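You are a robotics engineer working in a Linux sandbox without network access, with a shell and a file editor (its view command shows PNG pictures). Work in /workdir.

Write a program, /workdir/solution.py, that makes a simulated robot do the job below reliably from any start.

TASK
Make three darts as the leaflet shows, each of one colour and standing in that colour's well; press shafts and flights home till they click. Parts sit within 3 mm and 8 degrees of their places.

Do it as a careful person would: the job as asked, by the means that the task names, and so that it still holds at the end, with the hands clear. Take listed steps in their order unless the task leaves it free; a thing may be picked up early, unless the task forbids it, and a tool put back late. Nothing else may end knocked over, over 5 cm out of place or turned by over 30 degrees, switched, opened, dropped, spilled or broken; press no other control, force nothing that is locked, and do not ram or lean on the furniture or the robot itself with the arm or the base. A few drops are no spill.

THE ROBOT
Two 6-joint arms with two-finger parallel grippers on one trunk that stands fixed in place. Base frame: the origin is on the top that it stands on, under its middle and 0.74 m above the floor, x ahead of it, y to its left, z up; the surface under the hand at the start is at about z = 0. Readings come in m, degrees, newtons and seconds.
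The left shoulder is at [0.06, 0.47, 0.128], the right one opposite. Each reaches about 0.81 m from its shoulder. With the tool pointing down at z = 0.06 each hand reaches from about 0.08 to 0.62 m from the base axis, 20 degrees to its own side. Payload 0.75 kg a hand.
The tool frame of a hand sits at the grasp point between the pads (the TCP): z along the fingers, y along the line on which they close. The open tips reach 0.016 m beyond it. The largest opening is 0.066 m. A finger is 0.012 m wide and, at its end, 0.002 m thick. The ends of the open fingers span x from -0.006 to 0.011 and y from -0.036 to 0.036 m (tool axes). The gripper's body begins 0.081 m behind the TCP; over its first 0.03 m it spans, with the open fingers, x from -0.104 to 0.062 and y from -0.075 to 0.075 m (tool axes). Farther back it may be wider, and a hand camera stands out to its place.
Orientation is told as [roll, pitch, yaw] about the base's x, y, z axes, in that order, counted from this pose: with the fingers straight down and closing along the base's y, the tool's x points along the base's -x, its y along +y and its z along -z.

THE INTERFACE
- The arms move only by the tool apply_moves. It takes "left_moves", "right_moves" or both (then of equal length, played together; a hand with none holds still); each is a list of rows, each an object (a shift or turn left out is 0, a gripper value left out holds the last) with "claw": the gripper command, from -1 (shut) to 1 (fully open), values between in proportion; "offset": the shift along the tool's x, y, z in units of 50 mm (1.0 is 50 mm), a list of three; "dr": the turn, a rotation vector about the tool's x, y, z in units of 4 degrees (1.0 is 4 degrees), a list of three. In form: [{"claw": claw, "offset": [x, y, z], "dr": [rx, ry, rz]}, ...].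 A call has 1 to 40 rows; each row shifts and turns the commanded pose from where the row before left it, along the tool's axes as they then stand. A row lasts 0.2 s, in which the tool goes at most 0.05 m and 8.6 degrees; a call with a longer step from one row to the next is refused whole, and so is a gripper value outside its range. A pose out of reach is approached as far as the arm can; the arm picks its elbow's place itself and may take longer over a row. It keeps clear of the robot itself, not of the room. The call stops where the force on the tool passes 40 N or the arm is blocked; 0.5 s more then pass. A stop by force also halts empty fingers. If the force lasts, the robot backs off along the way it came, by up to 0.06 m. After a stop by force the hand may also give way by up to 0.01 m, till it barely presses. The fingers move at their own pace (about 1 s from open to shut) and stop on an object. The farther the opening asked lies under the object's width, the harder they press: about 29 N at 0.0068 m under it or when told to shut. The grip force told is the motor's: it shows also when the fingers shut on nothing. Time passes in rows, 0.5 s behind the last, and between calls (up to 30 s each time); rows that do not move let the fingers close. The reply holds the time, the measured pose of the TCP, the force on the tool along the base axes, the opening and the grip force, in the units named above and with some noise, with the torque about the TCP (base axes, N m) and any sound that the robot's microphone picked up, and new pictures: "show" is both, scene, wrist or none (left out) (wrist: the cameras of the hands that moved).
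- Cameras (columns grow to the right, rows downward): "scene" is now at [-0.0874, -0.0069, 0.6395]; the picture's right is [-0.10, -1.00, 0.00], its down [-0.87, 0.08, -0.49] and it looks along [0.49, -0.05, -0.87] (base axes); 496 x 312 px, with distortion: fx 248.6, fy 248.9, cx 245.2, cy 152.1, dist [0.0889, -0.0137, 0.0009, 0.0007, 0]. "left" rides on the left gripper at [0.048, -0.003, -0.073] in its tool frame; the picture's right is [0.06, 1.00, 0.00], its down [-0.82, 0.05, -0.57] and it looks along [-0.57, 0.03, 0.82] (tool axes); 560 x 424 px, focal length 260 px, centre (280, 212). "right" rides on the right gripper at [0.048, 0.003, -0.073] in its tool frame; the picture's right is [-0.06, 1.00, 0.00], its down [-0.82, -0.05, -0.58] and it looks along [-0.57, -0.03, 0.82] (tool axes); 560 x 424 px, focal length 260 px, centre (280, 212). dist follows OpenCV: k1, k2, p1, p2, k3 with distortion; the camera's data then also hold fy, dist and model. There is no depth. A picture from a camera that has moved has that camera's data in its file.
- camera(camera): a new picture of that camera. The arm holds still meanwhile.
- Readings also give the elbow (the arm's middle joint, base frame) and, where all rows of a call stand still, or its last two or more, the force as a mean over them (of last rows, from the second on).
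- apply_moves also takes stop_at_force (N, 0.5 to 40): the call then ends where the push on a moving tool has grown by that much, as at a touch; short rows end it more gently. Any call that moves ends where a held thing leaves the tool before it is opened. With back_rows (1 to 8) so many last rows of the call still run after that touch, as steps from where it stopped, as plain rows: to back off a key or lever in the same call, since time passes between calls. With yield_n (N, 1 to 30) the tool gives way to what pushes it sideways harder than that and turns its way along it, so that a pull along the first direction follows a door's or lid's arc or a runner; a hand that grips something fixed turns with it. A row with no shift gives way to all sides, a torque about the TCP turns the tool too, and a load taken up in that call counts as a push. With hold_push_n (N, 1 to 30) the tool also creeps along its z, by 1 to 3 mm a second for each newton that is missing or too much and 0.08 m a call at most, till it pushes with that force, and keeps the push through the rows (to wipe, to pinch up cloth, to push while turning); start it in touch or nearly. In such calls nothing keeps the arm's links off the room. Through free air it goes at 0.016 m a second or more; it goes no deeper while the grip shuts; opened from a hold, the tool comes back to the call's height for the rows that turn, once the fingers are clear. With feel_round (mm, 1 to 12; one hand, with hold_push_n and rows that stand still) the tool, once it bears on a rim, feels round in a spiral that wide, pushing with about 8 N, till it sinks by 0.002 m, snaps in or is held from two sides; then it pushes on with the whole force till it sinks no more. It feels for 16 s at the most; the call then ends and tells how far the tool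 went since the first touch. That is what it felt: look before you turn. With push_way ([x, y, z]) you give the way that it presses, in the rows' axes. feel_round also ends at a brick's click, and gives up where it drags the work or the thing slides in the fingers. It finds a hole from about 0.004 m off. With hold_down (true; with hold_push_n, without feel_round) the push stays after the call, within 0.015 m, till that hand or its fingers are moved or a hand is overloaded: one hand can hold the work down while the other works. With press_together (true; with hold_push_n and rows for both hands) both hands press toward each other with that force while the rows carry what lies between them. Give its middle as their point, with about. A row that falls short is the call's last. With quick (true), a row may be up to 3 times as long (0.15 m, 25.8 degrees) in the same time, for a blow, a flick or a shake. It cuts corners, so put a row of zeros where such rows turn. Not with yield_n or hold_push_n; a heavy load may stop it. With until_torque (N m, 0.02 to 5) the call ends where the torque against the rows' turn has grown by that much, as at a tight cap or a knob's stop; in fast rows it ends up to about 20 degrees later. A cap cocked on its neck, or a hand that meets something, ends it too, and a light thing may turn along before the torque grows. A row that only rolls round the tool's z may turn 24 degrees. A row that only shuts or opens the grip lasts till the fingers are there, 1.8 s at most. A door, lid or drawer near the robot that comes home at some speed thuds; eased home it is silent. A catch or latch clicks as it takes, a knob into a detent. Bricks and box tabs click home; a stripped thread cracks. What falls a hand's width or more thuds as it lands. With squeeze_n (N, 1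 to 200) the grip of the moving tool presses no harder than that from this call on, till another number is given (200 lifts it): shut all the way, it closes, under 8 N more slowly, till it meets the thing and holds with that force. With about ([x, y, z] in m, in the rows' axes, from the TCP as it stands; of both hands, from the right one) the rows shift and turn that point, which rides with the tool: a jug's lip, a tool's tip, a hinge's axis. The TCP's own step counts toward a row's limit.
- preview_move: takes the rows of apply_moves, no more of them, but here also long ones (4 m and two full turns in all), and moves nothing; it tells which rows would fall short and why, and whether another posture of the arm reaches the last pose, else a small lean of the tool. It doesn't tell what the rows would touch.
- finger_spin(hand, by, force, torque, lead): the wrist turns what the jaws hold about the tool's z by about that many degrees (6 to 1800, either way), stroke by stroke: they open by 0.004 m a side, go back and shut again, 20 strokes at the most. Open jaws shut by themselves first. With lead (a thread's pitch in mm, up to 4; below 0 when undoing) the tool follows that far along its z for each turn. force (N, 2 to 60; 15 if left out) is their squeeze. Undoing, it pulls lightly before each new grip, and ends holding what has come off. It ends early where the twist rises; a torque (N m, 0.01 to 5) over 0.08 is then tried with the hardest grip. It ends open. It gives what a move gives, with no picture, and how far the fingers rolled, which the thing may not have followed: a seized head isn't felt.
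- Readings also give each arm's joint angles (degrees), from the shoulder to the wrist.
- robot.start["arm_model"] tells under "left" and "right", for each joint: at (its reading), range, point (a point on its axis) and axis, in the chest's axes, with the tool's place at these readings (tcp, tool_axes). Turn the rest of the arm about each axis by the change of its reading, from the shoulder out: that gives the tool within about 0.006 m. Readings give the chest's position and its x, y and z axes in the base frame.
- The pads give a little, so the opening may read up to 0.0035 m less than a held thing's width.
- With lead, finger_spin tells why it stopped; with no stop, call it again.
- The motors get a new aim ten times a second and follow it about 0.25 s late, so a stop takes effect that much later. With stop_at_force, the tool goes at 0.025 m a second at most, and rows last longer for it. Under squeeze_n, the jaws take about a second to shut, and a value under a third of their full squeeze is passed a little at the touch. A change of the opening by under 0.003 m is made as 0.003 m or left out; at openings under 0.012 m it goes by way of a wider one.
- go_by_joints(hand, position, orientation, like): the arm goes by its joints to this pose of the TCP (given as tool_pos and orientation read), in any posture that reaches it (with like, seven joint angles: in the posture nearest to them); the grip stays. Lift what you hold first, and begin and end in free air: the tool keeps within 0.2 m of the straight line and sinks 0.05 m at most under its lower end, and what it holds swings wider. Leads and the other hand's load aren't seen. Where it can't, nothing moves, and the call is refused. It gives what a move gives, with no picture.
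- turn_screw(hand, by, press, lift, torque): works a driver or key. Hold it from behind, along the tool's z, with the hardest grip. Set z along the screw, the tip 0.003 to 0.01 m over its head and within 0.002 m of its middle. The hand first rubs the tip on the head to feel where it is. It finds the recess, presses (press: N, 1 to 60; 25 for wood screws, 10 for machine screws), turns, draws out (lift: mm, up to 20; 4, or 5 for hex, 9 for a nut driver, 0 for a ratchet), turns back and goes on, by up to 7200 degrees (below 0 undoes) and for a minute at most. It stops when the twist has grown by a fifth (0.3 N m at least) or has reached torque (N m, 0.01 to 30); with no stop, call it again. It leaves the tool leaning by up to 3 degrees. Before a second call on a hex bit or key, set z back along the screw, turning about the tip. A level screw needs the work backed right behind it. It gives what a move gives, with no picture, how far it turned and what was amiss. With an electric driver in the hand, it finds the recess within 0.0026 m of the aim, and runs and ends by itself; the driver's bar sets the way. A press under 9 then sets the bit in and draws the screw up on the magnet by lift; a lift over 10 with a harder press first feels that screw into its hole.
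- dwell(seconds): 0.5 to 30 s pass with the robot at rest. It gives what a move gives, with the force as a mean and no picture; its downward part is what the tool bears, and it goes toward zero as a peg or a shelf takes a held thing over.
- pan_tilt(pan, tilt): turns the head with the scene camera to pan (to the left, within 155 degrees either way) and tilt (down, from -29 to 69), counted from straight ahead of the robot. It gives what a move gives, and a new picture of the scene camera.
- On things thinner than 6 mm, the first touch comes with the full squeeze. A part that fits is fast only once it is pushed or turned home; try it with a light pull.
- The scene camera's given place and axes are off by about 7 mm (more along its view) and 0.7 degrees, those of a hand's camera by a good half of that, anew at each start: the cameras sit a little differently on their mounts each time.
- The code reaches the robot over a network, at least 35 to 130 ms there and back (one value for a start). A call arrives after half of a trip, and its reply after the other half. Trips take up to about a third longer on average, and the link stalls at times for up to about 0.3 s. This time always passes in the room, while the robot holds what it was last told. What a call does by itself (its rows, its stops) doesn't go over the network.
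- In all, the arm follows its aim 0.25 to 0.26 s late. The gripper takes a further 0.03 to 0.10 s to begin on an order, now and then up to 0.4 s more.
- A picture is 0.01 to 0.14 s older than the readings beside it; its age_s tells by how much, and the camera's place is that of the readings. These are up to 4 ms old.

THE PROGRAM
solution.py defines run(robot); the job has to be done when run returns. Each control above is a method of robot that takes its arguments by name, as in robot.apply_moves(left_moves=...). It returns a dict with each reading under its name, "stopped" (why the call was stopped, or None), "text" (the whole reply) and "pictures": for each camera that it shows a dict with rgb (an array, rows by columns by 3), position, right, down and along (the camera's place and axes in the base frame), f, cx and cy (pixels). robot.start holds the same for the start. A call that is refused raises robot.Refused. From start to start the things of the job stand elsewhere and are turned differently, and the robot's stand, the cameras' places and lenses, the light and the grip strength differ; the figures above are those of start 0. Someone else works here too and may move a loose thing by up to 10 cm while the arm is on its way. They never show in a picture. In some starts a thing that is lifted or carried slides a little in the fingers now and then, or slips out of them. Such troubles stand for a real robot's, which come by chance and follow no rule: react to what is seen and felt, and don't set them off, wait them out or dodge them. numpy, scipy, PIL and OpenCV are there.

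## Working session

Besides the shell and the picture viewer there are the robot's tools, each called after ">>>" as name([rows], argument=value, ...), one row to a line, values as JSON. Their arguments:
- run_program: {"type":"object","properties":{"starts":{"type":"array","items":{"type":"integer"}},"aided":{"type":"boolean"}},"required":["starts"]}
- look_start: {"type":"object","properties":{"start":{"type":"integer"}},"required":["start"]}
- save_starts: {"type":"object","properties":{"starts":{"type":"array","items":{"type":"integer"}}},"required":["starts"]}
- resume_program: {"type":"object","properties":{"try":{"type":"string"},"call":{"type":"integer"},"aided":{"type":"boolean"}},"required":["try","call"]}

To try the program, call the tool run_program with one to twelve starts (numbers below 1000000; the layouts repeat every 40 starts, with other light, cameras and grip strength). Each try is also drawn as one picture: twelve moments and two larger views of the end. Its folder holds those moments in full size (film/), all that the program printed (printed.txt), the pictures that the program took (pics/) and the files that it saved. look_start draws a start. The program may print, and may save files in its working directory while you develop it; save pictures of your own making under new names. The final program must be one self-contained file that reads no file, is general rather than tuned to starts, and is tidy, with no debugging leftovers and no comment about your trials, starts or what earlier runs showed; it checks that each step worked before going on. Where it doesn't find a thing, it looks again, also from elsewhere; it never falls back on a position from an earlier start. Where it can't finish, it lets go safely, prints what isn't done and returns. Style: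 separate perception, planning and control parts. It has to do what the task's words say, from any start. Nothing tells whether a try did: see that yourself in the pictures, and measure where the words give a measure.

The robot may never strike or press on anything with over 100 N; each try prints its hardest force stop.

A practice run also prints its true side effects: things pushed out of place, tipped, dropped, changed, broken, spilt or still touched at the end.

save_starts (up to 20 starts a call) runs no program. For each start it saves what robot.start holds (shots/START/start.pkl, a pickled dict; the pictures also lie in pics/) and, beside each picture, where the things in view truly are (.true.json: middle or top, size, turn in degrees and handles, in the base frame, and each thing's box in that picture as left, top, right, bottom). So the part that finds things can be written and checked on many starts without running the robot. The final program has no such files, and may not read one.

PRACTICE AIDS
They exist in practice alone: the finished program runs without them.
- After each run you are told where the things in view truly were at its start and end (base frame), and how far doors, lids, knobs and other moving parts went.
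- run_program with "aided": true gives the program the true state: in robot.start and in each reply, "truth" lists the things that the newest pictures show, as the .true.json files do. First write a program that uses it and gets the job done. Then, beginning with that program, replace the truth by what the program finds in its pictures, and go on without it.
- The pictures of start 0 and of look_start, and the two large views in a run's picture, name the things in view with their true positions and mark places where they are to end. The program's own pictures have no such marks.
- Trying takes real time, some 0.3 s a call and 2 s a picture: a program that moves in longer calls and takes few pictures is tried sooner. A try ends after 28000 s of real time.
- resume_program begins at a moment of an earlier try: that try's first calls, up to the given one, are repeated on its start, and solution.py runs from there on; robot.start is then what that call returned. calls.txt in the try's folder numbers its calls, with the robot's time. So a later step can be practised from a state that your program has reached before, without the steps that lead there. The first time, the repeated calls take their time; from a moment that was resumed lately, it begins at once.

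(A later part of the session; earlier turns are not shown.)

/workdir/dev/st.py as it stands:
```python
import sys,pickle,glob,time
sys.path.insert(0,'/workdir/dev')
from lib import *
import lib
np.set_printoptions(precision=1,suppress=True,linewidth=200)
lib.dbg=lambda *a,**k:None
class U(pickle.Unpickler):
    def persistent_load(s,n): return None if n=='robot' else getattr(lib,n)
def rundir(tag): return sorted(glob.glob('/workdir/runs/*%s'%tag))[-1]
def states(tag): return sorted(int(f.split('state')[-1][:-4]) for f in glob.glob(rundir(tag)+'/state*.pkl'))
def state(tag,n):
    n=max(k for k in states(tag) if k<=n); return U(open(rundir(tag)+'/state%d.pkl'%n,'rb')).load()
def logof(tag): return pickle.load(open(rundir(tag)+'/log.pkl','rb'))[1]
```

```bash
cd /workdir/dev; ./py audit.py $(for s in 121 122 123 124 125 126 127 128 129 130; do echo 038_start$s; done)
```

```text
tart121 OK F17 EAS3 | |
tart122 OK F19 DET3 EAS2 | |
tart123 OK F16 DET2 EAS3 | |  363 549.0 SETBACK red collar the brass collar is not where it was 
tart124 OK F16 DET3 EAS2 | blue flight@479-483:61 |  483 727.7 SETBACK blue flight the blue flight is not where it was 
tart125 OK F16 DET2 EAS4 | |
tart126 OK F17 DET4 EAS2 | |
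tart127 OK F21 DET3 EAS2 | red flight@257-261:50 |  470 720.0 SETBACK red flight the red flight is not where it was 
tart128 OK F18 DET1 EAS2 | |
tart129 OK F17 DET1 EAS3 | blue nose@81-85:78 |  85 118.2 SETBACK blue nose the blue nose is not where it was 
tart130 OK F16 DET1 EAS3 | red flight@456-473:97 |  473 683.1 SETBACK red flight the red flight is not where it was 
```

```bash
cd /workdir; cat src/00_head.py src/10_geometry.py src/20_arm.py src/30_things.py
```

```text
"""Assembles three darts in their stand with a two-armed robot.

The robot first photographs the table with both hand cameras. From these
pictures it finds the furniture and the parts, and works out how far its arms
truly are from their readings. It then follows the leaflet: noses, shafts,
collars, flights. One hand carries a part while the other watches it from the
side, and every step is checked before the next begins.

Lengths are in metres, angles in radians, poses are 4 x 4 matrices in the base
frame. A part's frame sits at its lower end with z along its axis.
"""
import contextlib
import copy
import functools
import itertools
from collections import Counter, defaultdict
from dataclasses import dataclass, field, replace

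import cv2
import numpy as np
from scipy.spatial import ConvexHull

MM = 1e-3
DEG = np.pi / 180
X, Y, Z = np.eye(3)
HANDS = ('left', 'right')
COLOURS = ('red', 'blue', 'green')


class Setback(Exception):
    """A step did not work and has to be looked at again."""


class NoWay(Setback):
    """A move cannot be made, and nothing has moved."""


class BadGrip(Setback):
    """A part is held in a way that is of no use."""


# =============================================================================
# Geometry
# =============================================================================

def shift(vector):
    pose = np.eye(4)
    pose[:3, 3] = vector
    return pose


def turn(vector):
    pose = np.eye(4)
    pose[:3, :3] = cv2.Rodrigues(np.asarray(vector, float))[0]
    return pose


def invert(pose):
    back = np.eye(4)
    back[:3, :3] = pose[:3, :3].T
    back[:3, 3] = -pose[:3, 3] @ pose[:3, :3]
    return back


def carry(pose, points):
    return np.asarray(points) @ pose[:3, :3].T + pose[:3, 3]


def unit(vectors):
    return vectors / (np.linalg.norm(vectors, axis=-1, keepdims=True) + 1e-12)


def angle_between(a, b):
    return np.arccos(np.clip(unit(a) @ unit(b), -1, 1))


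def wrap(angle, period=2 * np.pi):
    return (angle + period / 2) % period - period / 2


def nudge(twist):
    """The pose made of a shift (first three values) and a rotation vector."""
    return shift(twist[:3]) @ turn(twist[3:])


def twist_of(pose):
    """The inverse of nudge, for turns under half a circle."""
    r = pose[:3, :3]
    axis = np.array([r[2, 1] - r[1, 2], r[0, 2] - r[2, 0], r[1, 0] - r[0, 1]]) / 2
    angle = np.arctan2(np.linalg.norm(axis), (np.trace(r) - 1) / 2)
    return np.r_[pose[:3, 3], unit(axis) * angle]


def twist_map(pose):
    """Converts a small twist in the axes of pose into one about the base origin."""
    axes = pose[:3, :3]
    return np.block([[axes, np.cross(pose[:3, 3], axes.T).T], [np.zeros((3, 3)), axes]])


def flat_pose(x, y, yaw):
    return shift([x, y, 0]) @ turn(Z * yaw)


def yaw_of(vector):
    return np.arctan2(vector[1], vector[0])


def box(xs, ys, zs):
    """Corners of a box whose bounds are given in millimetres."""
    return np.array(list(itertools.product(xs, ys, zs))) * MM


def circle(radius, height, sides=24):
    angles = np.arange(sides) * 2 * np.pi / sides
    return np.c_[radius * np.cos(angles), radius * np.sin(angles), np.full(sides, height)]


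def cylinder(radius, bottom, top, sides=24):
    return np.vstack([circle(radius, bottom, sides), circle(radius, top, sides)])


class Solid:
    """A union of convex pieces, each given by its corners.

    It is kept as bounding planes and as points along the edges. Each point
    knows the two planes that meet there and the length of edge it stands for.
    """

    def __init__(self, *pieces, spacing=4 * MM):
        planes, points, faces, lengths, self.starts = [], [], [], [], []
        for corners in pieces:
            hull = ConvexHull(corners)
            own, face = np.unique(hull.equations.round(6) + 0.0, axis=0, return_inverse=True)
            face = face.ravel() + len(planes)
            self.starts.append(len(planes))
            planes.extend(own)
            for i, k in zip(*np.nonzero(face[:, None] < face[hull.neighbors])):
                a, b = corners[np.delete(hull.simplices[i], k)]
                length = np.linalg.norm(b - a)
                count = int(length / spacing) + 1
                points.extend(a + np.outer(np.arange(count) + 0.5, b - a) / count)
                faces += [(face[i], face[hull.neighbors[i, k]])] * count
                lengths += [length / count] * count
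        self.planes, self.faces, self.lengths = map(np.array, (planes, faces, lengths))
        self.points = np.vstack([points, *pieces])
        self.piece_ends = len(points) + np.cumsum([0] + [len(corners) for corners in pieces])
        self.centre = (self.points.min(0) + self.points.max(0)) / 2
        self.radius = np.linalg.norm(self.points - self.centre, axis=1).max()

    def at(self, pose):
        moved = copy.copy(self)
        moved.planes = self.planes @ invert(pose)
        moved.points = carry(pose, self.points)
        moved.centre = carry(pose, self.centre)
        return moved

    def pieces(self):
        return np.split(self.points, self.piece_ends)[1:-1]

    def distance(self, points):
        """A lower bound of each point's distance, negative inside."""
        heights = self.planes[:, :3] @ points.T + self.planes[:, 3:]
        return np.maximum.reduceat(heights, self.starts).min(0)

    def gap(self, other, enough):
        """The room between two solids, reckoned up to `enough`."""
        if np.linalg.norm(self.centre - other.centre) > self.radius + other.radius + enough:
            return enough
        for a, b in ((self, other), (other, self)):
            near = ((a.points - b.centre) ** 2).sum(1) < (b.radius + enough) ** 2
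            if near.any():
                enough = min(enough, b.distance(a.points[near]).min())
        return enough

    def blocks(self, eye, points, margin=0.0, upto=1.0):
        """Which lines of sight meet the solid, followed `upto` times as far as their points."""
        rays = points - eye
        towards = self.centre - eye
        hit = towards @ towards - (unit(rays) @ towards) ** 2 < (self.radius + margin) ** 2
        if hit.any():
            slopes = self.planes[:, :3] @ rays[hit].T + 1e-12
            crossings = (margin - self.planes @ np.r_[eye, 1])[:, None] / slopes
            enter = np.maximum.reduceat(np.where(slopes < 0, crossings, 0), self.starts)
            leave = np.minimum.reduceat(np.where(slopes > 0, crossings, upto), self.starts)
            hit[hit] = (np.maximum(enter, 0) < np.minimum(leave, upto)).any(0)
        return hit

    def contour(self, eye):
        """Points where lines of sight graze the pieces, with outward normals and edge vectors."""
        facing = self.planes @ np.r_[eye, 1] > 0
        kept = np.nonzero(facing[self.faces[:, 0]] != facing[self.faces[:, 1]])[0]
        first, second = self.planes[self.faces[kept].T, :3]
        along = unit(np.cross(first, second))
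        outward = unit(np.cross(along, self.points[kept] - eye))
        outward *= np.sign((outward * (first + second)).sum(1, keepdims=True))
        return self.points[kept], outward, along * self.lengths[kept, None]


# =============================================================================
# The robot's arms
# =============================================================================

UPPER_ARM, FOREARM, HAND_LENGTH = np.hypot(0.3, 0.05955), 0.3, 0.1997
ELBOW_CRANK = np.arctan2(0.05955, 0.3)
# Usable joint ranges; the waist counts towards the robot's middle.
JOINT_LOW = np.array([-50, -60, 24, -150, 14, -166]) * DEG
JOINT_HIGH = np.array([75.5, 64, 152, 150, 119, 166]) * DEG
JOINT_SLACK = np.array([1, 4, 8, 15, 6, 7]) * DEG       # what a correction may use beyond them
STIFFNESS = np.array([41, 265, 227, 11, 37, 10.0])      # N m per radian
FULL_OPENING = 66 * MM
TIP = 16.3 * MM                     # how far the fingertips reach beyond the TCP
CAMERA_PLACE = np.array([48, 0, -73]) * MM

# How far an arm may be from its readings: six joint zeros, the place of its
# foot, and the shift and turn of its camera on the mount.
ARM_ERROR_SPREAD = np.r_[np.array([1.5, 1, 1, 4, 4, 4]) * DEG, [5 * MM] * 3,
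                         np.array([2.5, 2.5, 4.5]) * MM, [0.35 * DEG] * 3]


def partner(hand):
    return HANDS[1 - HANDS.index(hand)]


def finger_solid(side):
    """A finger with its gripping face in the plane y = 0."""
    sections = [box((-3.5, 9), (0, 2), (16.3,)), box((-8, 12), (0, 10), (0,)),
                box((-18, 17), (0, 21), (-20,)), box((-30, 25), (0, 29), (-43,)),
                box((-20, 15), (0, 29), (-70,))]
    return Solid(np.vstack(sections) * [1, side, 1])


def finger_look(side):
    """The same finger as pictures show it, without the room that is kept around it."""
    sections = [box((-2.15, 7.85), (0, 0.9), (16.5,)), box((-24.5, 19.3), (0, 28.3), (-43,)),
                box((-20, 15), (0, 29), (-70,))]
    return Solid(np.vstack(sections) * [1, side, 1], spacing=1.5 * MM)


FINGERS = {side: finger_solid(side) for side in (-1, 1)}
FINGER_LOOKS = {side: finger_look(side) for side in (-1, 1)}
# The outline of a fingertip as the hand's camera sees it.
FINGERTIP_RIM = np.array([(11.4, 10, 0), (8.9, 0, 16.5), (-1.6, 0, 16.5), (-4.5, 0, 0)]) * MM
GRIPPER_BODY = Solid(box((-30, 20), (-75, 75), (-97, -70)),        # rail
                     box((-42, 25), (-37, 37), (-225, -97)),       # motor and wrist
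                     box((-125, -42), (-25, 25), (-137, -92)),     # bracket
                     spacing=8 * MM)
CAMERA_BODY = Solid(box((20, 62), (-13, 13), (-95, -70)), spacing=8 * MM)
ELBOW_BODY = Solid(box((-22, 60), (-36, 36), (200, 322)), spacing=20 * MM)
FOREARM_BODY = Solid(cylinder(0.04, -0.02, 0.32, sides=8), spacing=20 * MM)


def placed_fingers(fingers, tool, opening):
    return [fingers[side].at(tool @ shift(Y * side * opening / 2)) for side in fingers]


def gripper_solids(tool, opening):
    return placed_fingers(FINGERS, tool, opening) + [GRIPPER_BODY.at(tool), CAMERA_BODY.at(tool)]


def tool_turn(heading, tilt, roll=0.0):
    """Fingers tilted from straight down towards a heading; unrolled, the camera is below."""
    return turn(Z * heading) @ turn(Y * (np.pi - tilt)) @ turn(Z * roll)


class Arm:
    """Kinematics of one arm, both as its motors tell them and as they truly are."""

    def __init__(self, hand):
        self.hand = hand
        self.side = 1 if hand == 'left' else -1
        self.shoulder = np.array([0.06, 0.47 * self.side, 0.128])
        self.error = np.zeros(len(ARM_ERROR_SPREAD))
        self.mount = None       # the camera's nominal pose in the tool's frame
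        self.barred = []        # postures to which it found no way

    def joint_frames(self, joints):
        """The nominal frame after each joint, and the tool's."""
        frames, frame = [], shift(self.shoulder)
        reaches = (0 * Z, 0 * Z, np.array([0.05955, 0, 0.3]), 0 * Z, FOREARM * Z, 0 * Z)
        for angle, axis, reach in zip(joints, (Z, Y, Y, Z, Y, Z), reaches):
            link = turn(axis * angle)
            link[:3, 3] = reach
            frame = frame @ link
            frames.append(frame)
        return frames + [frame @ shift(Z * HAND_LENGTH)]

    def nominal_pose(self, joints):
        return self.joint_frames(joints)[-1]

    def nominal_joints(self, tool):
        """Elbow-up joint angles for a nominal tool pose, or None out of reach."""
        wrist = tool[:3, 3] - tool[:3, 2] * HAND_LENGTH - self.shoulder
        cosine = (wrist @ wrist - UPPER_ARM ** 2 - FOREARM ** 2) / (2 * UPPER_ARM * FOREARM)
        if abs(cosine) > 1:
            return None
        bend = np.arccos(cosine)
        waist = yaw_of(wrist)
        lean = (np.arctan2(np.hypot(*wrist[:2]), wrist[2])
                - np.arctan2(FOREARM * np.sin(bend), UPPER_ARM + FOREARM * cosine))
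        rest = (turn(Z * waist) @ turn(Y * (lean + bend)))[:3, :3].T @ tool[:3, :3]
        return np.array([waist, lean - ELBOW_CRANK, bend + ELBOW_CRANK, yaw_of(rest[:, 2]),
                         np.arccos(np.clip(rest[2, 2], -1, 1)),
                         np.arctan2(rest[2, 1], -rest[2, 0])])

    def pose(self, joints, error=None):
        """Where the tool truly is at these joint readings."""
        error = self.error if error is None else error
        return shift(error[6:9]) @ self.nominal_pose(joints + error[:6])

    def joints_for(self, tool, slack=0.0):
        """The joint readings that truly give a tool pose, or None where there are none."""
        joints = self.nominal_joints(shift(-self.error[6:9]) @ tool)
        if joints is None:
            return None
        joints -= self.error[:6]
        ranged = joints * (-self.side, 1, 1, 1, 1, 1)
        return joints if ((ranged > JOINT_LOW - slack) & (ranged < JOINT_HIGH + slack)).all() else None

    def read_mount(self, reply):
        """Notes where the camera is said to ride on the hand."""
        picture = reply['pictures'][self.hand]
        left, _, right = np.linalg.svd(np.c_[picture['right'], picture['down'], picture['along']])
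        camera = shift(picture['position'])
        camera[:3, :3] = left @ right
        self.mount = invert(self.nominal_pose(self.read_joints(reply))) @ camera

    def camera_pose(self, joints, error=None):
        """Where the hand camera truly is at these joint readings."""
        error = self.error if error is None else error
        return self.pose(joints, error) @ self.mount @ nudge(error[9:])

    def torques(self, joints, force, point):
        """The joint torques with which the arm exerts a force at a point."""
        frames = self.joint_frames(joints + self.error[:6])
        point = point - self.error[6:9]
        return np.array([frame[:3, column] @ np.cross(point - frame[:3, 3], force)
                         for frame, column in zip(frames, (2, 1, 1, 2, 1, 2))])

    def solids(self, joints, opening):
        """The two fingers, the gripper's body, its camera, the forearm and the elbow."""
        frames = self.joint_frames(joints + self.error[:6])
        foot = shift(self.error[6:9])
        return gripper_solids(foot @ frames[-1], opening) + [FOREARM_BODY.at(foot @ frames[3]),
                                                             ELBOW_BODY.at(foot @ frames[1])]

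    def read_joints(self, reply):
        """The joint readings of a reply, refined by the finer reading of the tool's pose."""
        roll, pitch, yaw = np.array(reply[self.hand + '_orientation']) * DEG
        tool = (shift(reply[self.hand + '_tool_pos']) @ turn(Z * yaw) @ turn(Y * pitch)
                @ turn(X * roll) @ turn(Y * np.pi))
        signs = np.array([-self.side, 1, 1, -self.side, 1, -self.side])
        coarse = np.delete(reply[self.hand + '_joint angles'], 2) * signs * DEG
        fine = self.nominal_joints(tool)
        return fine if fine is not None and np.abs(fine - coarse).max() < DEG else coarse


# =============================================================================
# The things of the job
# =============================================================================

STAND_TOP, BOARD_TOP, RACK_TOP = 32 * MM, 8.5 * MM, 33 * MM
RACK_FLOOR = 11 * MM
WELL_PLACES = dict(zip(COLOURS, np.outer([75, 0, -75], Y) * MM))
RACK_HOLES = box((60,), (-65, 0, 65), (0,)) + Z * RACK_FLOOR
RING_RADIUS, RING_INNER_RADIUS = 17.7 * MM, 11.35 * MM

STAND = Solid(box((-40, 40), (-115, 115), (0, STAND_TOP / MM)))
RING = Solid(cylinder(RING_RADIUS, STAND_TOP - 0.05 * MM, STAND_TOP, sides=36))
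RING_HOLE = Solid(cylinder(RING_INNER_RADIUS, STAND_TOP - 0.05 * MM, STAND_TOP, sides=36))
BOARD_SIZE = np.array([300, 220]) * MM
BOARD = Solid(box((-150, 150), (-110, 110), (0, BOARD_TOP / MM)), spacing=6 * MM)
RACK = Solid(box((45, 75), (-90, 90), (0, RACK_TOP / MM)))
PINS = Solid(*(cylinder(2.8 * MM, 0, 21 * MM, sides=6) + place
               for place in box((48, -61), (-65, 0, 65), (0,))))
TABLE = Solid(box((-500, 900), (-900, 900), (-100, 0)), spacing=9)
# The leaflet and the room's corner, seen from midway between the two boards.
LEAFLET = Solid(np.vstack([box((149, 344), (-213, 213), (0,)),
                           box((320, 344), (-213, 213), (266,))]), spacing=8 * MM)
WALLS = Solid(box((375, 900), (-900, 900), (0, 900)), box((-900, 900), (620, 900), (0, 900)),
              spacing=9)
# The head's mast and the feet of the arms, with the room that the robot keeps from them.
TRUNK = [Solid(cylinder(0.052, 0, 0.11, sides=12), cylinder(0.032, 0, 0.7, sides=8), spacing=15 * MM),
         *(Solid(cylinder(0.11, 0, 0.086, sides=16), cylinder(0.08, 0, 0.19, sides=12),
                 spacing=15 * MM).at(shift(Arm(hand).shoulder * (1, 1, 0))) for hand in HANDS)]


def disc(radius, height):
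    return Solid(cylinder(radius, height - 0.02 * MM, height + 0.02 * MM))


class Kind:
    """The shape of a kind of part: a cylinder, maybe with fins, and with holes at its ends (0 or 1).

    The fingertips hold it no lower than `lowest_grip`. `body` is the piece of the
    cylinder that shows its colour.
    """

    def __init__(self, name, radius, length, lowest_grip=0.0, fins=(), holes=(), bore=MM, rim=None, body=None):
        self.name, self.radius, self.length = name, radius, length
        self.lowest_grip, self.holes, self.rim = lowest_grip, holes, rim or radius
        self.spins = np.arange(0, 120 if fins else 1, 30) * DEG       # turns about its axis that look different
        self.fins = [Solid(fin, spacing=2 * MM) for fin in fins]
        self.solid = Solid(cylinder(radius, 0, length), *fins, spacing=2 * MM)
        self.painted = self.solid if body is None else Solid(body, spacing=2 * MM)
        self.mouths = {end: disc(bore, abs(end * length - 0.4 * MM)) for end in holes}
        self.rims = {end: disc(self.rim, end * length) for end in holes}


FIN = np.array([(r, y, z) for r, z in ((5, 2.1), (16.7, 14.9), (19, 33.2), (5, 30.4))
                for y in (-0.6, 0.6)]) * MM
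FIN_TURNS = [turn(Z * angle * DEG) for angle in (0, 120, 240)]
PLUG = 12 * MM      # the dark lower end of a shaft
WELL = Kind('well', RING_RADIUS, 0.05 * MM)     # seen by its painted ring
NOSE = Kind('nose', 8.7 * MM, 28 * MM, 13 * MM, holes=(1,), bore=3.35 * MM, rim=8 * MM,
            body=np.vstack([circle(7.7 * MM, 0), cylinder(8.65 * MM, MM, 27 * MM), circle(8 * MM, 28 * MM)]))
SHAFT = Kind('shaft', 3 * MM, 120 * MM, 96 * MM, body=cylinder(3 * MM, PLUG, 120 * MM))
COLLAR = Kind('collar', 7.25 * MM, 10.5 * MM, 1.8 * MM, holes=(0, 1), bore=3.7 * MM)
FLIGHT = Kind('flight', 5.75 * MM, 52 * MM, 37 * MM, fins=[carry(turned, FIN) for turned in FIN_TURNS])

# The leaflet's order. Each kind goes into or over another, and this far past its top.
STEPS = {NOSE: (WELL, 10 * MM), SHAFT: (NOSE, 14 * MM), COLLAR: (SHAFT, 106 * MM), FLIGHT: (SHAFT, 16 * MM)}


def end_over_end(kind, pose):
    return pose @ shift(Z * kind.length) @ turn(Y * np.pi)


@dataclass(eq=False)
class Part:
    """A part and what is known of it."""
    kind: Kind
    colour: str
    pose: np.ndarray = None     # None while it is carried or missing
    last: np.ndarray = None     # the point where a missing part was last
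    dart: str = None            # the dart it has become part of
    views: list = field(default_factory=list)       # the best pictures of it as it is now
    inspected: bool = False     # whether it has had a close look as it is now
    unclicked: bool = False     # whether it is in its socket but was not heard to click
    hand: str = None            # the hand that carries it
    held: np.ndarray = None     # its pose in that hand's tool frame

    def __str__(self):
        return f'{self.colour} {self.kind.name}'

    def lose(self, point):
        self.pose = self.dart = self.hand = None
        self.last, self.views, self.inspected = point, [], False

    def solid(self):
        return self.kind.solid.at(self.pose)

    def stands(self):
        return abs(self.pose[2, 2]) > 0.8

    def point(self, share):
        """A point on the axis: 0 is the lower end and 1 the upper."""
        return carry(self.pose, Z * share * self.kind.length)


class Scene:
    """Where the furniture and the parts are."""

    def __init__(self, stand, boards):
        self.stand = stand
        self.boards = boards        # poses of the shafts' board and the flights' board
        self.parts = [Part(kind, 'brass' if kind is COLLAR else colour)
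                      for kind in STEPS for colour in COLOURS]
        left, right = (board[:3, 3] for board in boards)
        middle = flat_pose(*(left + right)[:2] / 2, yaw_of(left - right) - 90 * DEG)
        self.leaflet = LEAFLET.at(middle)
        self.fixtures = [RACK.at(boards[0]), PINS.at(boards[1]), self.leaflet, WALLS.at(middle), *TRUNK]

    def well(self, colour):
        return Part(WELL, colour, self.stand @ shift(WELL_PLACES[colour] + Z * STAND_TOP), dart=colour)

    def take_over(self, earlier):
        """Carries the darts of an earlier scene over; they go along with their stand."""
        for part, before in zip(self.parts, earlier.parts):
            part.last = before.last if before.pose is None else before.point(0.5)
            if before.dart:
                part.dart, part.unclicked = before.dart, before.unclicked
                part.pose = self.stand @ invert(earlier.stand) @ before.pose

    def missing(self):
        return [part for part in self.parts if part.pose is None and not part.hand]

    def tops(self, sunk=0.0):
        """The flat things that parts may rest on."""
        placed = zip((STAND, TABLE, BOARD, BOARD), (self.stand, np.eye(4), *self.boards))
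        return [solid.at(shift(-Z * sunk) @ pose) for solid, pose in placed]

    def others(self, part=None):
        return [other for other in self.parts if other is not part and other.pose is not None]

    def things(self, part=None):
        """Everything that stands on the tops, save one part."""
        return self.fixtures + [other.solid() for other in self.others(part)]

    def floor(self, point):
        """The height of the top that lies under a point."""
        for solid, pose in zip((STAND, BOARD, BOARD), (self.stand, *self.boards)):
            if solid.distance(carry(invert(pose), [(point[0], point[1], MM)]))[0] < 0:
                return STAND_TOP if solid is STAND else BOARD_TOP
        return 0.0

    def fitted(self, dart, kind):
        """A dart's part of some kind, or None while it has none."""
        if kind is WELL:
            return self.well(dart)
        return next((part for part in self.parts if part.dart == dart and part.kind is kind), None)

    def wanted(self, dart):
        """The kind of part that a dart needs next, or None once it is whole."""
        return next((kind for kind in STEPS if not self.fitted(dart, kind)), None)

    def seat(self, dart):
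        """Where a dart's next part belongs: upright, under the mouth of what takes it."""
        host, depth = STEPS[self.wanted(dart)]
        return shift(self.fitted(dart, host).point(1) - Z * depth)
```

```bash
cd /workdir; cat src/40_pictures.py src/45_calibration.py
```

```text
# =============================================================================
# Perception: pictures and edges
# =============================================================================

BETWEEN_ARMS = 1.5 * MM     # how far the two calibrated arms may disagree


def above(value, limit, width):
    """A soft test that goes from 0 to 1 as the value passes the limit."""
    return np.clip(0.5 + (value - limit) / width, 0, 1)


def colour_gains(images):
    """The gains that turn the table in a camera's pictures a middling grey."""
    pixels = np.array(images)[:, ::3, ::3].reshape(-1, 3).astype(np.float32)
    red, green, blue = np.log(pixels + 6).T
    greyish = (pixels.max(1) > 90) & (np.abs(red - green + 0.09) < 0.12) & (np.abs(blue - green) < 0.15)
    return 150 / np.median(pixels[greyish], axis=0) if greyish.any() else np.ones(3)


def likeness(colour, rgb):
    """How much each pixel looks like a named material or a sampled colour, from 0 to 1."""
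    logs = np.log(rgb.astype(np.float32) + 6)
    red, green, blue = np.moveaxis(logs, -1, 0)
    if not isinstance(colour, str):
        return above(0.25, np.abs(logs - np.log(colour + 6)).max(-1), 0.35)
    if colour == 'red':
        return above(red - green, 0.55, 0.25) * above(blue - green, -0.32, 0.1)
    if colour == 'green':
        return above(green - red, 0.2, 0.25) * above(green - blue, 0.13, 0.12)
    if colour == 'blue':
        return above(blue - red, 0.35, 0.25) * above(blue - green, 0.17, 0.12)
    if colour == 'brass':
        return above(2 * green - blue - red, 0.23, 0.2) * above(0.24, np.abs(red - green - 0.2), 0.08)
    if colour == 'wood':
        return above(red - blue, 0.17, 0.12) * above(green - red, -0.5, 0.1)
    return above(-green, -np.log(95), 0.4)      # dark


class View:
    """A hand camera's picture, with the state of both arms when it was taken."""

    def __init__(self, reply, hand, arms, gains):
        picture = reply['pictures'][hand]
        self.hand = hand
        self.image = cv2.GaussianBlur(np.ascontiguousarray(picture['rgb']), (0, 0), 0.7)
        self.balance(gains)
        self.size = np.array(self.image.shape[1::-1])
        self.focal = picture['f']
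        self.middle = self.true_middle = np.array([picture['cx'], picture['cy']]) - 0.5
        self.wobble = 0.45 * MM     # how far what it shows may be shifted
        self.joints = {h: arms[h].read_joints(reply) for h in HANDS}
        self.openings = {h: reply[h + '_opening'] for h in HANDS}
        self.place(arms)

    def balance(self, gains):
        self.image = np.clip(self.image * gains + 0.5, 0, 255).astype(np.uint8)

    def place(self, arms):
        """Works out where the camera and the hands were, by the arms' calibration."""
        self.pose = arms[self.hand].camera_pose(self.joints[self.hand])
        self.eye = self.pose[:3, 3]
        self.tools = {h: arms[h].pose(self.joints[h]) for h in HANDS}
        other = partner(self.hand)
        # What it may see of the robot: its own two fingers, the other two, and the rest of the other arm.
        self.hands = (placed_fingers(FINGERS, self.tools[self.hand], self.openings[self.hand])
                      + placed_fingers(FINGER_LOOKS, self.tools[other], self.openings[other])
                      + arms[other].solids(self.joints[other], self.openings[other])[2:])

    def project(self, points):
        """Pixels and depths of points."""
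        local = (points - self.eye) @ self.pose[:3, :3]
        depth = np.maximum(local[..., 2], 1e-4)
        return self.middle + self.focal * local[..., :2] / depth[..., None], depth

    def drift(self, point):
        """The shift that keeps a point on its pixel, now that the view has been registered."""
        return self.pose[:3, :2] @ (self.true_middle - self.middle) * self.project(point)[1] / self.focal

    def frames(self, pixels, border=3):
        return ((pixels > border) & (pixels < self.size - 1 - border)).all(-1)

    def at_height(self, pixel, height):
        """The point at some height that a pixel looks at."""
        ray = self.pose[:3, :3] @ np.r_[(pixel - self.middle) / self.focal, 1]
        return self.eye + ray * (height - self.eye[2]) / min(ray[2], -1e-3)

    def sample(self, pixels):
        """Colours at a two-dimensional array of pixels."""
        return cv2.remap(self.image, pixels.astype(np.float32), None, cv2.INTER_LINEAR,
                         borderMode=cv2.BORDER_REPLICATE)

    def mask(self, colour, level=0.5):
        return (likeness(colour, self.image) > level) & (self.image.max(2) > 30)

    def blobs(self, colour, least=12, level=0.5):
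        """The patches of one colour, each as an array of pixels."""
        mask = self.mask(colour, level)
        _, labels, stats, _ = cv2.connectedComponentsWithStats(mask.astype(np.uint8))
        return [np.argwhere(labels[y:y + h, x:x + w] == i)[:, ::-1] + (x, y)
                for i, (x, y, w, h, area) in enumerate(stats) if i and area >= least]

    def motion_rows(self, points, normals):
        """How many pixels the points move along picture normals for a twist about the origin."""
        pixels, depth = self.project(points)
        slant = -((pixels - self.middle) * normals).sum(1) / self.focal
        gradient = np.c_[normals, slant] @ self.pose[:3, :3].T * (self.focal / depth)[:, None]
        return np.c_[gradient, np.cross(points, gradient)]


@dataclass
class Edges:
    """The outline of a model in one view, set against the edges found there."""
    normals: np.ndarray         # in the picture, away from the coloured side
    rows: np.ndarray            # see View.motion_rows
    weights: np.ndarray
    offsets: np.ndarray         # pixels from the outline to the edge
    found: np.ndarray
    swelling: np.ndarray = 0.0  # pixels that the outline moves for each metre that the model is thicker
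    hollow: bool = False        # whether it is the edge of a hole


def visible_outline(view, solid, hiders=(), alike=(), floor=-1.0):
    """Points of a solid's outline above `floor` that should show as edges, with normals and weights.

    `hiders` matter where they stand in front, things of like colour also behind.
    """
    points, outward, along = solid.contour(view.eye)
    pixels, depth = view.project(points)
    kept = view.frames(pixels) & (depth > 0.03) & (points[:, 2] > floor)
    beside = points + outward * (2 * depth / view.focal)[:, None]
    tests = [(other, points, 0.3 * MM, 1.0) for other in (*view.hands[:4], *hiders) if other is not solid]
    tests += [(other, points, 2 * MM, 1.0) for other in view.hands[4:]]
    tests += [(other, beside, 0.0, 9.0) for other in (solid, *alike)]
    for other, targets, margin, upto in tests:
        if kept.any():
            kept[kept] = ~other.blocks(view.eye, targets[kept], margin, upto)
    spans = np.linalg.norm(view.project(points[kept] + along[kept])[0] - pixels[kept], axis=1)
    return points[kept], unit(outward[kept] @ view.pose[:3, :2]), np.minimum(spans / 3, 1)


def edge_offsets(view, pixels, normals, colour, reach):
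    """Searches along each normal for the place where a colour ends."""
    steps = np.arange(-reach - 4, reach + 4.1, 0.5)
    rgb = view.sample(pixels[:, None] + normals[:, None] * steps[:, None]).astype(np.float32)
    looks = likeness(colour, rgb)[None]
    if str(colour) == 'brass':      # glare makes it as pale as wood
        looks = np.r_[looks, 0.7 * likeness('wood', rgb)[None]]
    inner = np.arange(8, len(steps) - 8)
    contrast = sum(looks[..., inner - k] - looks[..., inner + k] for k in (2, 3, 4, 5)).max(0) / 4
    sharpness = (looks[..., inner - 1] - looks[..., inner + 1]).max(0)
    best = np.argmax(contrast + 0.05 * sharpness - 0.1 * np.abs(steps[inner]) / reach, axis=1)
    line = np.arange(len(best))
    change = rgb[line, inner[best] + 4] - rgb[line, inner[best] - 4]
    slope = np.maximum(np.einsum('nsc,nc->ns', np.gradient(rgb, axis=1), change), 0)
    offsets = steps[inner[best]]
    for _ in range(4):
        weights = slope ** 2 * np.exp(-0.3 * (steps - offsets[:, None]) ** 2) + 1e-9
        offsets = weights @ steps / weights.sum(1)
    return offsets, contrast[line, best] > 0.45


def find_edges(view, solid, colour, reach, hollow=False, **hidden):
    """Edges near a solid's outline, or None if it is out of sight. A hollow has the colour outside."""
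    points, normals, weights = visible_outline(view, solid, **hidden)
    if weights.sum() < 1:
        return None
    normals = -normals if hollow else normals
    pixels, depth = view.project(points)
    return Edges(normals, view.motion_rows(points, normals), weights,
                 *edge_offsets(view, pixels, normals, colour, reach), view.focal / depth, hollow)


def robust_step(rows, offsets, weights, state, spread, tolerance):
    """The change of a state that best explains measured offsets, and its covariance.

    Beforehand the state is expected at zero within `spread`. Offsets that stay
    unexplained by more than `tolerance` count less and less.
    """
    scaled, step = rows * spread, np.zeros(len(state))
    for widening in (4, 2, 1.4, 1, 1, 1):
        misses = (offsets - scaled @ step) / (tolerance * widening)
        trust = weights / tolerance ** 2 / (1 + misses ** 2)
        information = scaled.T @ (scaled * trust[:, None]) + np.eye(len(state))
        step = np.linalg.solve(information, scaled.T @ (offsets * trust) - state / spread)
    return step * spread, np.linalg.inv(information) * np.outer(spread, spread)


def register(view, outline, colour):
    """Shifts a view so that it shows a coloured outline where that is believed to be, if it shows enough of it.

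    Returns how far the view may still be off there.
    """
    points, normals, weights = outline
    if weights.sum() < 12:
        return np.inf
    pixels, depth = view.project(points)
    scale = view.focal / depth.mean()

    def match(slide):
        offsets, found = edge_offsets(view, pixels + slide * scale, normals, colour, 2)
        return (weights @ (found & (np.abs(offsets) < 1.5)) + 10) * (1 - np.linalg.norm(slide) / (40 * MM))

    slide = max(box(range(-6, 7), range(-6, 7), (0,))[:, :2], key=match) * scale
    offsets, found = edge_offsets(view, pixels + slide, normals, colour, 2)
    step, covariance = robust_step(normals, offsets, weights * found, np.zeros(2), np.full(2, 2 * MM * scale), 0.5)
    matched = weights @ (found & (np.abs(offsets - normals @ step) < 1))
    dbg('    register', colour, (slide + step) / scale / MM, matched, matched / weights.sum())
    if matched < max(0.45 * weights.sum(), 10):
        return np.inf
    view.middle = view.middle + slide + step
    return np.sqrt(np.trace(covariance)) / scale


def register_by_fingers(view, load, subject):
    """Brings a view into line with the other hand's fingertips, for measuring at a point near them."""
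    fingers, tip = view.hands[2:4], carry(view.tools[partner(view.hand)], Z * TIP)
    outline = [np.concatenate(items) for items in
               zip(*(visible_outline(view, finger, [load], fingers) for finger in fingers))]
    near = np.linalg.norm(outline[0] - tip, axis=1) < 35 * MM
    left = register(view, [items[near] for items in outline], 'dark')
    view.wobble = min(left + 0.2 * MM + 0.012 * np.linalg.norm(subject - tip), BETWEEN_ARMS)


# =============================================================================
# Perception: the furniture, and the arms' calibration by it
# =============================================================================

def ring_pixels(view):
    """The middles of the stand's three painted rings in a picture, or None."""
    spots = [[], [], []]
    for colour, found in zip(COLOURS, spots):
        for blob in view.blobs(colour, least=30, level=0.1):
            outline = cv2.convexHull(blob.astype(np.int32))
            filled = cv2.moments(outline)
            if filled['m00'] > 0.9 * len(blob):
                pixel = np.array([filled['m10'], filled['m01']]) / filled['m00']
                middle = view.at_height(pixel, STAND_TOP)
                radii = [np.linalg.norm(view.at_height(rim, STAND_TOP) - middle) for rim in outline[:, 0]]
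                if min(radii) > 0.45 * max(radii):
                    found.append((pixel, middle, np.mean(radii) / RING_RADIUS))
    spacing = np.linalg.norm(WELL_PLACES['red'])
    for trio in itertools.product(*spots):
        pixels, (red, blue, green), sizes = map(np.array, zip(*trio))
        scale = np.linalg.norm(red - green) / (2 * spacing)
        if (0.6 < scale < 1.6 and np.abs(sizes / scale - 1).max() < 0.3
                and np.linalg.norm((red + green) / 2 - blue) < 0.15 * spacing * scale):
            return pixels
    return None


def stand_from_rings(view, pixels):
    red, blue, green = (view.at_height(pixel, STAND_TOP) for pixel in pixels)
    return flat_pose(*blue[:2], yaw_of(red - green) - 90 * DEG)


def ring_middles(view, stand, pixels):
    """Sets the rings' middles against the model's, in the form of edges."""
    points = np.repeat(carry(stand, np.array(list(WELL_PLACES.values())) + Z * STAND_TOP), 2, axis=0)
    normals = np.tile(np.eye(2), (3, 1))
    offsets = ((np.repeat(pixels, 2, axis=0) - view.project(points)[0]) * normals).sum(1)
    return Edges(normals, view.motion_rows(points, normals), np.full(6, 9.0), offsets, np.ones(6, bool))


def stand_edges(view, stand, reach, scene=None):
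    """Edges of the stand's top and of its rings."""
    things = scene.things() if scene else []
    found = [find_edges(view, STAND.at(stand), 'wood', reach, hiders=things, floor=8 * MM)]
    for colour, place in WELL_PLACES.items():
        for ring in (RING, RING_HOLE):
            found.append(find_edges(view, ring.at(stand @ shift(place)), colour, min(reach, 4),
                                    hollow=ring is RING_HOLE, hiders=things))
    return [edges for edges in found if edges]


def board_edges(view, board, reach, hiders):
    edges = find_edges(view, BOARD.at(board), 'wood', reach, hiders=hiders, floor=BOARD_TOP - 0.2 * MM)
    return [edges] if edges else []


def finger_edges(view, reach):
    """Edges of the camera's own two fingertips."""
    found = []
    for side in FINGERS:
        finger = view.tools[view.hand] @ shift(Y * side * view.openings[view.hand] / 2)
        corners = carry(finger, FINGERTIP_RIM * (1, side, 1))
        points = np.linspace(corners[:-1], corners[1:], 10)[2:-3].reshape(-1, 3)
        along = np.tile(unit(np.diff(view.project(corners)[0], axis=0)), (5, 1))
        normals = side * along[:, ::-1] * (-1, 1)
        offsets, seen = edge_offsets(view, view.project(points)[0], normals, 'dark', reach)
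        found.append(Edges(normals, view.motion_rows(points, normals), np.full(15, 0.3), offsets, seen))
    return found


def adjust(arms, furniture, sightings, tolerance):
    """One joint correction of the arms' errors and the furniture's poses.

    Each sighting is a view, the index of a piece of furniture (None for the
    camera's own fingers) and a list of edges.
    Returns the new poses and the share of the edges that they explain.
    """
    count = len(ARM_ERROR_SPREAD)
    views = list({id(view): view for view, _, _ in sightings}.values())
    first_view = 2 * count + 3 * len(furniture)
    spread = np.r_[ARM_ERROR_SPREAD, ARM_ERROR_SPREAD, [0.1] * 3 * len(furniture),
                   [0.1 * MM, 0.1 * MM, 0.1 * MM, 0.03 * DEG, 0.03 * DEG, 0.03 * DEG] * len(views)]
    state = np.zeros(len(spread))
    state[:2 * count] = np.concatenate([arms[hand].error for hand in HANDS])
    rows, offsets, weights = [], [], []
    for view, index, found in sightings:
        arm, back = arms[view.hand], invert(view.pose)
        motion = np.zeros((6, len(spread)))
        for k, probe in enumerate(np.eye(count) * 1e-6):
            if index is not None or k >= count - 6:
                moved = arm.camera_pose(view.joints[view.hand], arm.error + probe)
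                motion[:, HANDS.index(view.hand) * count + k] = -twist_of(moved @ back) / 1e-6
        if index is not None:
            motion[:, 2 * count + 3 * index + np.arange(3)] = twist_map(furniture[index])[:, (0, 1, 5)]
            motion[:, first_view + 6 * views.index(view) + np.arange(6)] = twist_map(view.pose)
        for edges in found:
            rows.append(edges.rows[edges.found] @ motion)
            offsets.append(edges.offsets[edges.found])
            weights.append(edges.weights[edges.found])
    rows, offsets, weights = np.vstack(rows), np.concatenate(offsets), np.concatenate(weights)
    step, _ = robust_step(rows, offsets, weights, state, spread, tolerance)
    for i, hand in enumerate(HANDS):
        arms[hand].error += step[i * count:(i + 1) * count]
    moves = step[2 * count:first_view].reshape(-1, 3)
    explained = np.average(np.abs(offsets - rows @ step) < 2 * tolerance, weights=weights)
    return [pose @ flat_pose(*move) for pose, move in zip(furniture, moves)], explained


def find_boards(views, stand):
    """Finds a board on either side of the robot in a map of wood-coloured places."""
    cell = 4 * MM
    xs, ys = np.arange(-0.1, 0.75, cell), np.arange(-0.75, 0.75, cell)
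    grid = np.stack([*np.meshgrid(xs, ys, indexing='ij'), np.full((len(xs), len(ys)), BOARD_TOP)], -1)
    votes, seen = np.zeros(grid.shape[:2]), np.zeros(grid.shape[:2])
    for view in views:
        pixels, depth = view.project(grid)
        rgb = view.sample(np.clip(pixels, -9, 999))
        clear = view.frames(pixels) & (depth > 0.05) & (rgb.max(2) > 70)
        votes += clear * (2 * likeness('wood', rgb) - 1)
        seen += clear
    wood = (votes / np.maximum(seen, 1)).astype(np.float32)
    wood[STAND.at(stand).distance(grid.reshape(-1, 3)).reshape(wood.shape) < 0.015] = 0
    around = np.stack(np.meshgrid(*[np.arange(-55, 56) * cell] * 2, indexing='ij'), -1)
    best = {}
    for yaw in np.arange(-24, 25, 1.5) * DEG:
        beyond = (np.abs(around @ turn(Z * yaw)[:2, :2]) - BOARD_SIZE / 2).max(-1)
        kernel = np.where(np.abs(beyond) < 0.025, -np.sign(beyond), 0).astype(np.float32)
        match = cv2.filter2D(wood, -1, kernel, borderType=cv2.BORDER_CONSTANT)
        for side in (1, -1):
            scores = np.where(grid[..., 1] * side > 0.1, match, -np.inf)
            at = np.unravel_index(scores.argmax(), scores.shape)
            if side not in best or scores[at] > best[side][0]:
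                best[side] = scores[at], flat_pose(*grid[at][:2], yaw)
    return [best[1][1], best[-1][1]]


def calibrate(arms, views):
    """Calibrates both arms by the stand and the boards; returns the scene, or None if they are not found."""
    def settle(furniture, sightings, tolerance):
        furniture, explained = adjust(arms, furniture, sightings, tolerance)
        for view in views:
            view.place(arms)
        return furniture, explained

    rings = [(view, pixels) for view in views if (pixels := ring_pixels(view)) is not None]
    if {view.hand for view, _ in rings} != set(HANDS):
        return None
    guesses = [stand_from_rings(view, pixels) for view, pixels in rings]
    stand = min(guesses, key=lambda a: sum(np.linalg.norm(a - b) for b in guesses))
    rings = [ring for ring, guess in zip(rings, guesses) if np.linalg.norm((guess - stand)[:, 3]) < 0.16]
    for tolerance in (20, 6, 2):
        (stand,), _ = settle([stand], [(view, 0, [ring_middles(view, stand, pixels)])
                                       for view, pixels in rings], tolerance)
    for reach in (10, 5, 3):
        (stand,), _ = settle([stand], [(view, 0, stand_edges(view, stand, reach))
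                                       for view, _ in rings], reach / 5)
    furniture = [stand] + find_boards(views, stand)
    for reach in (14, 8, 4, 3, 2):
        hiders = [STAND.at(furniture[0]), RACK.at(furniture[1])]
        sightings = [(view, 0, stand_edges(view, furniture[0], reach)) for view in views]
        sightings += [(view, i, board_edges(view, furniture[i], reach, hiders))
                      for view in views for i in (1, 2)]
        sightings += [(view, None, finger_edges(view, reach)) for view in views]
        furniture, explained = settle(furniture, sightings, reach / 5)
    dbg('  explained', explained)
    return Scene(furniture[0], furniture[1:]) if explained > 0.75 else None
```

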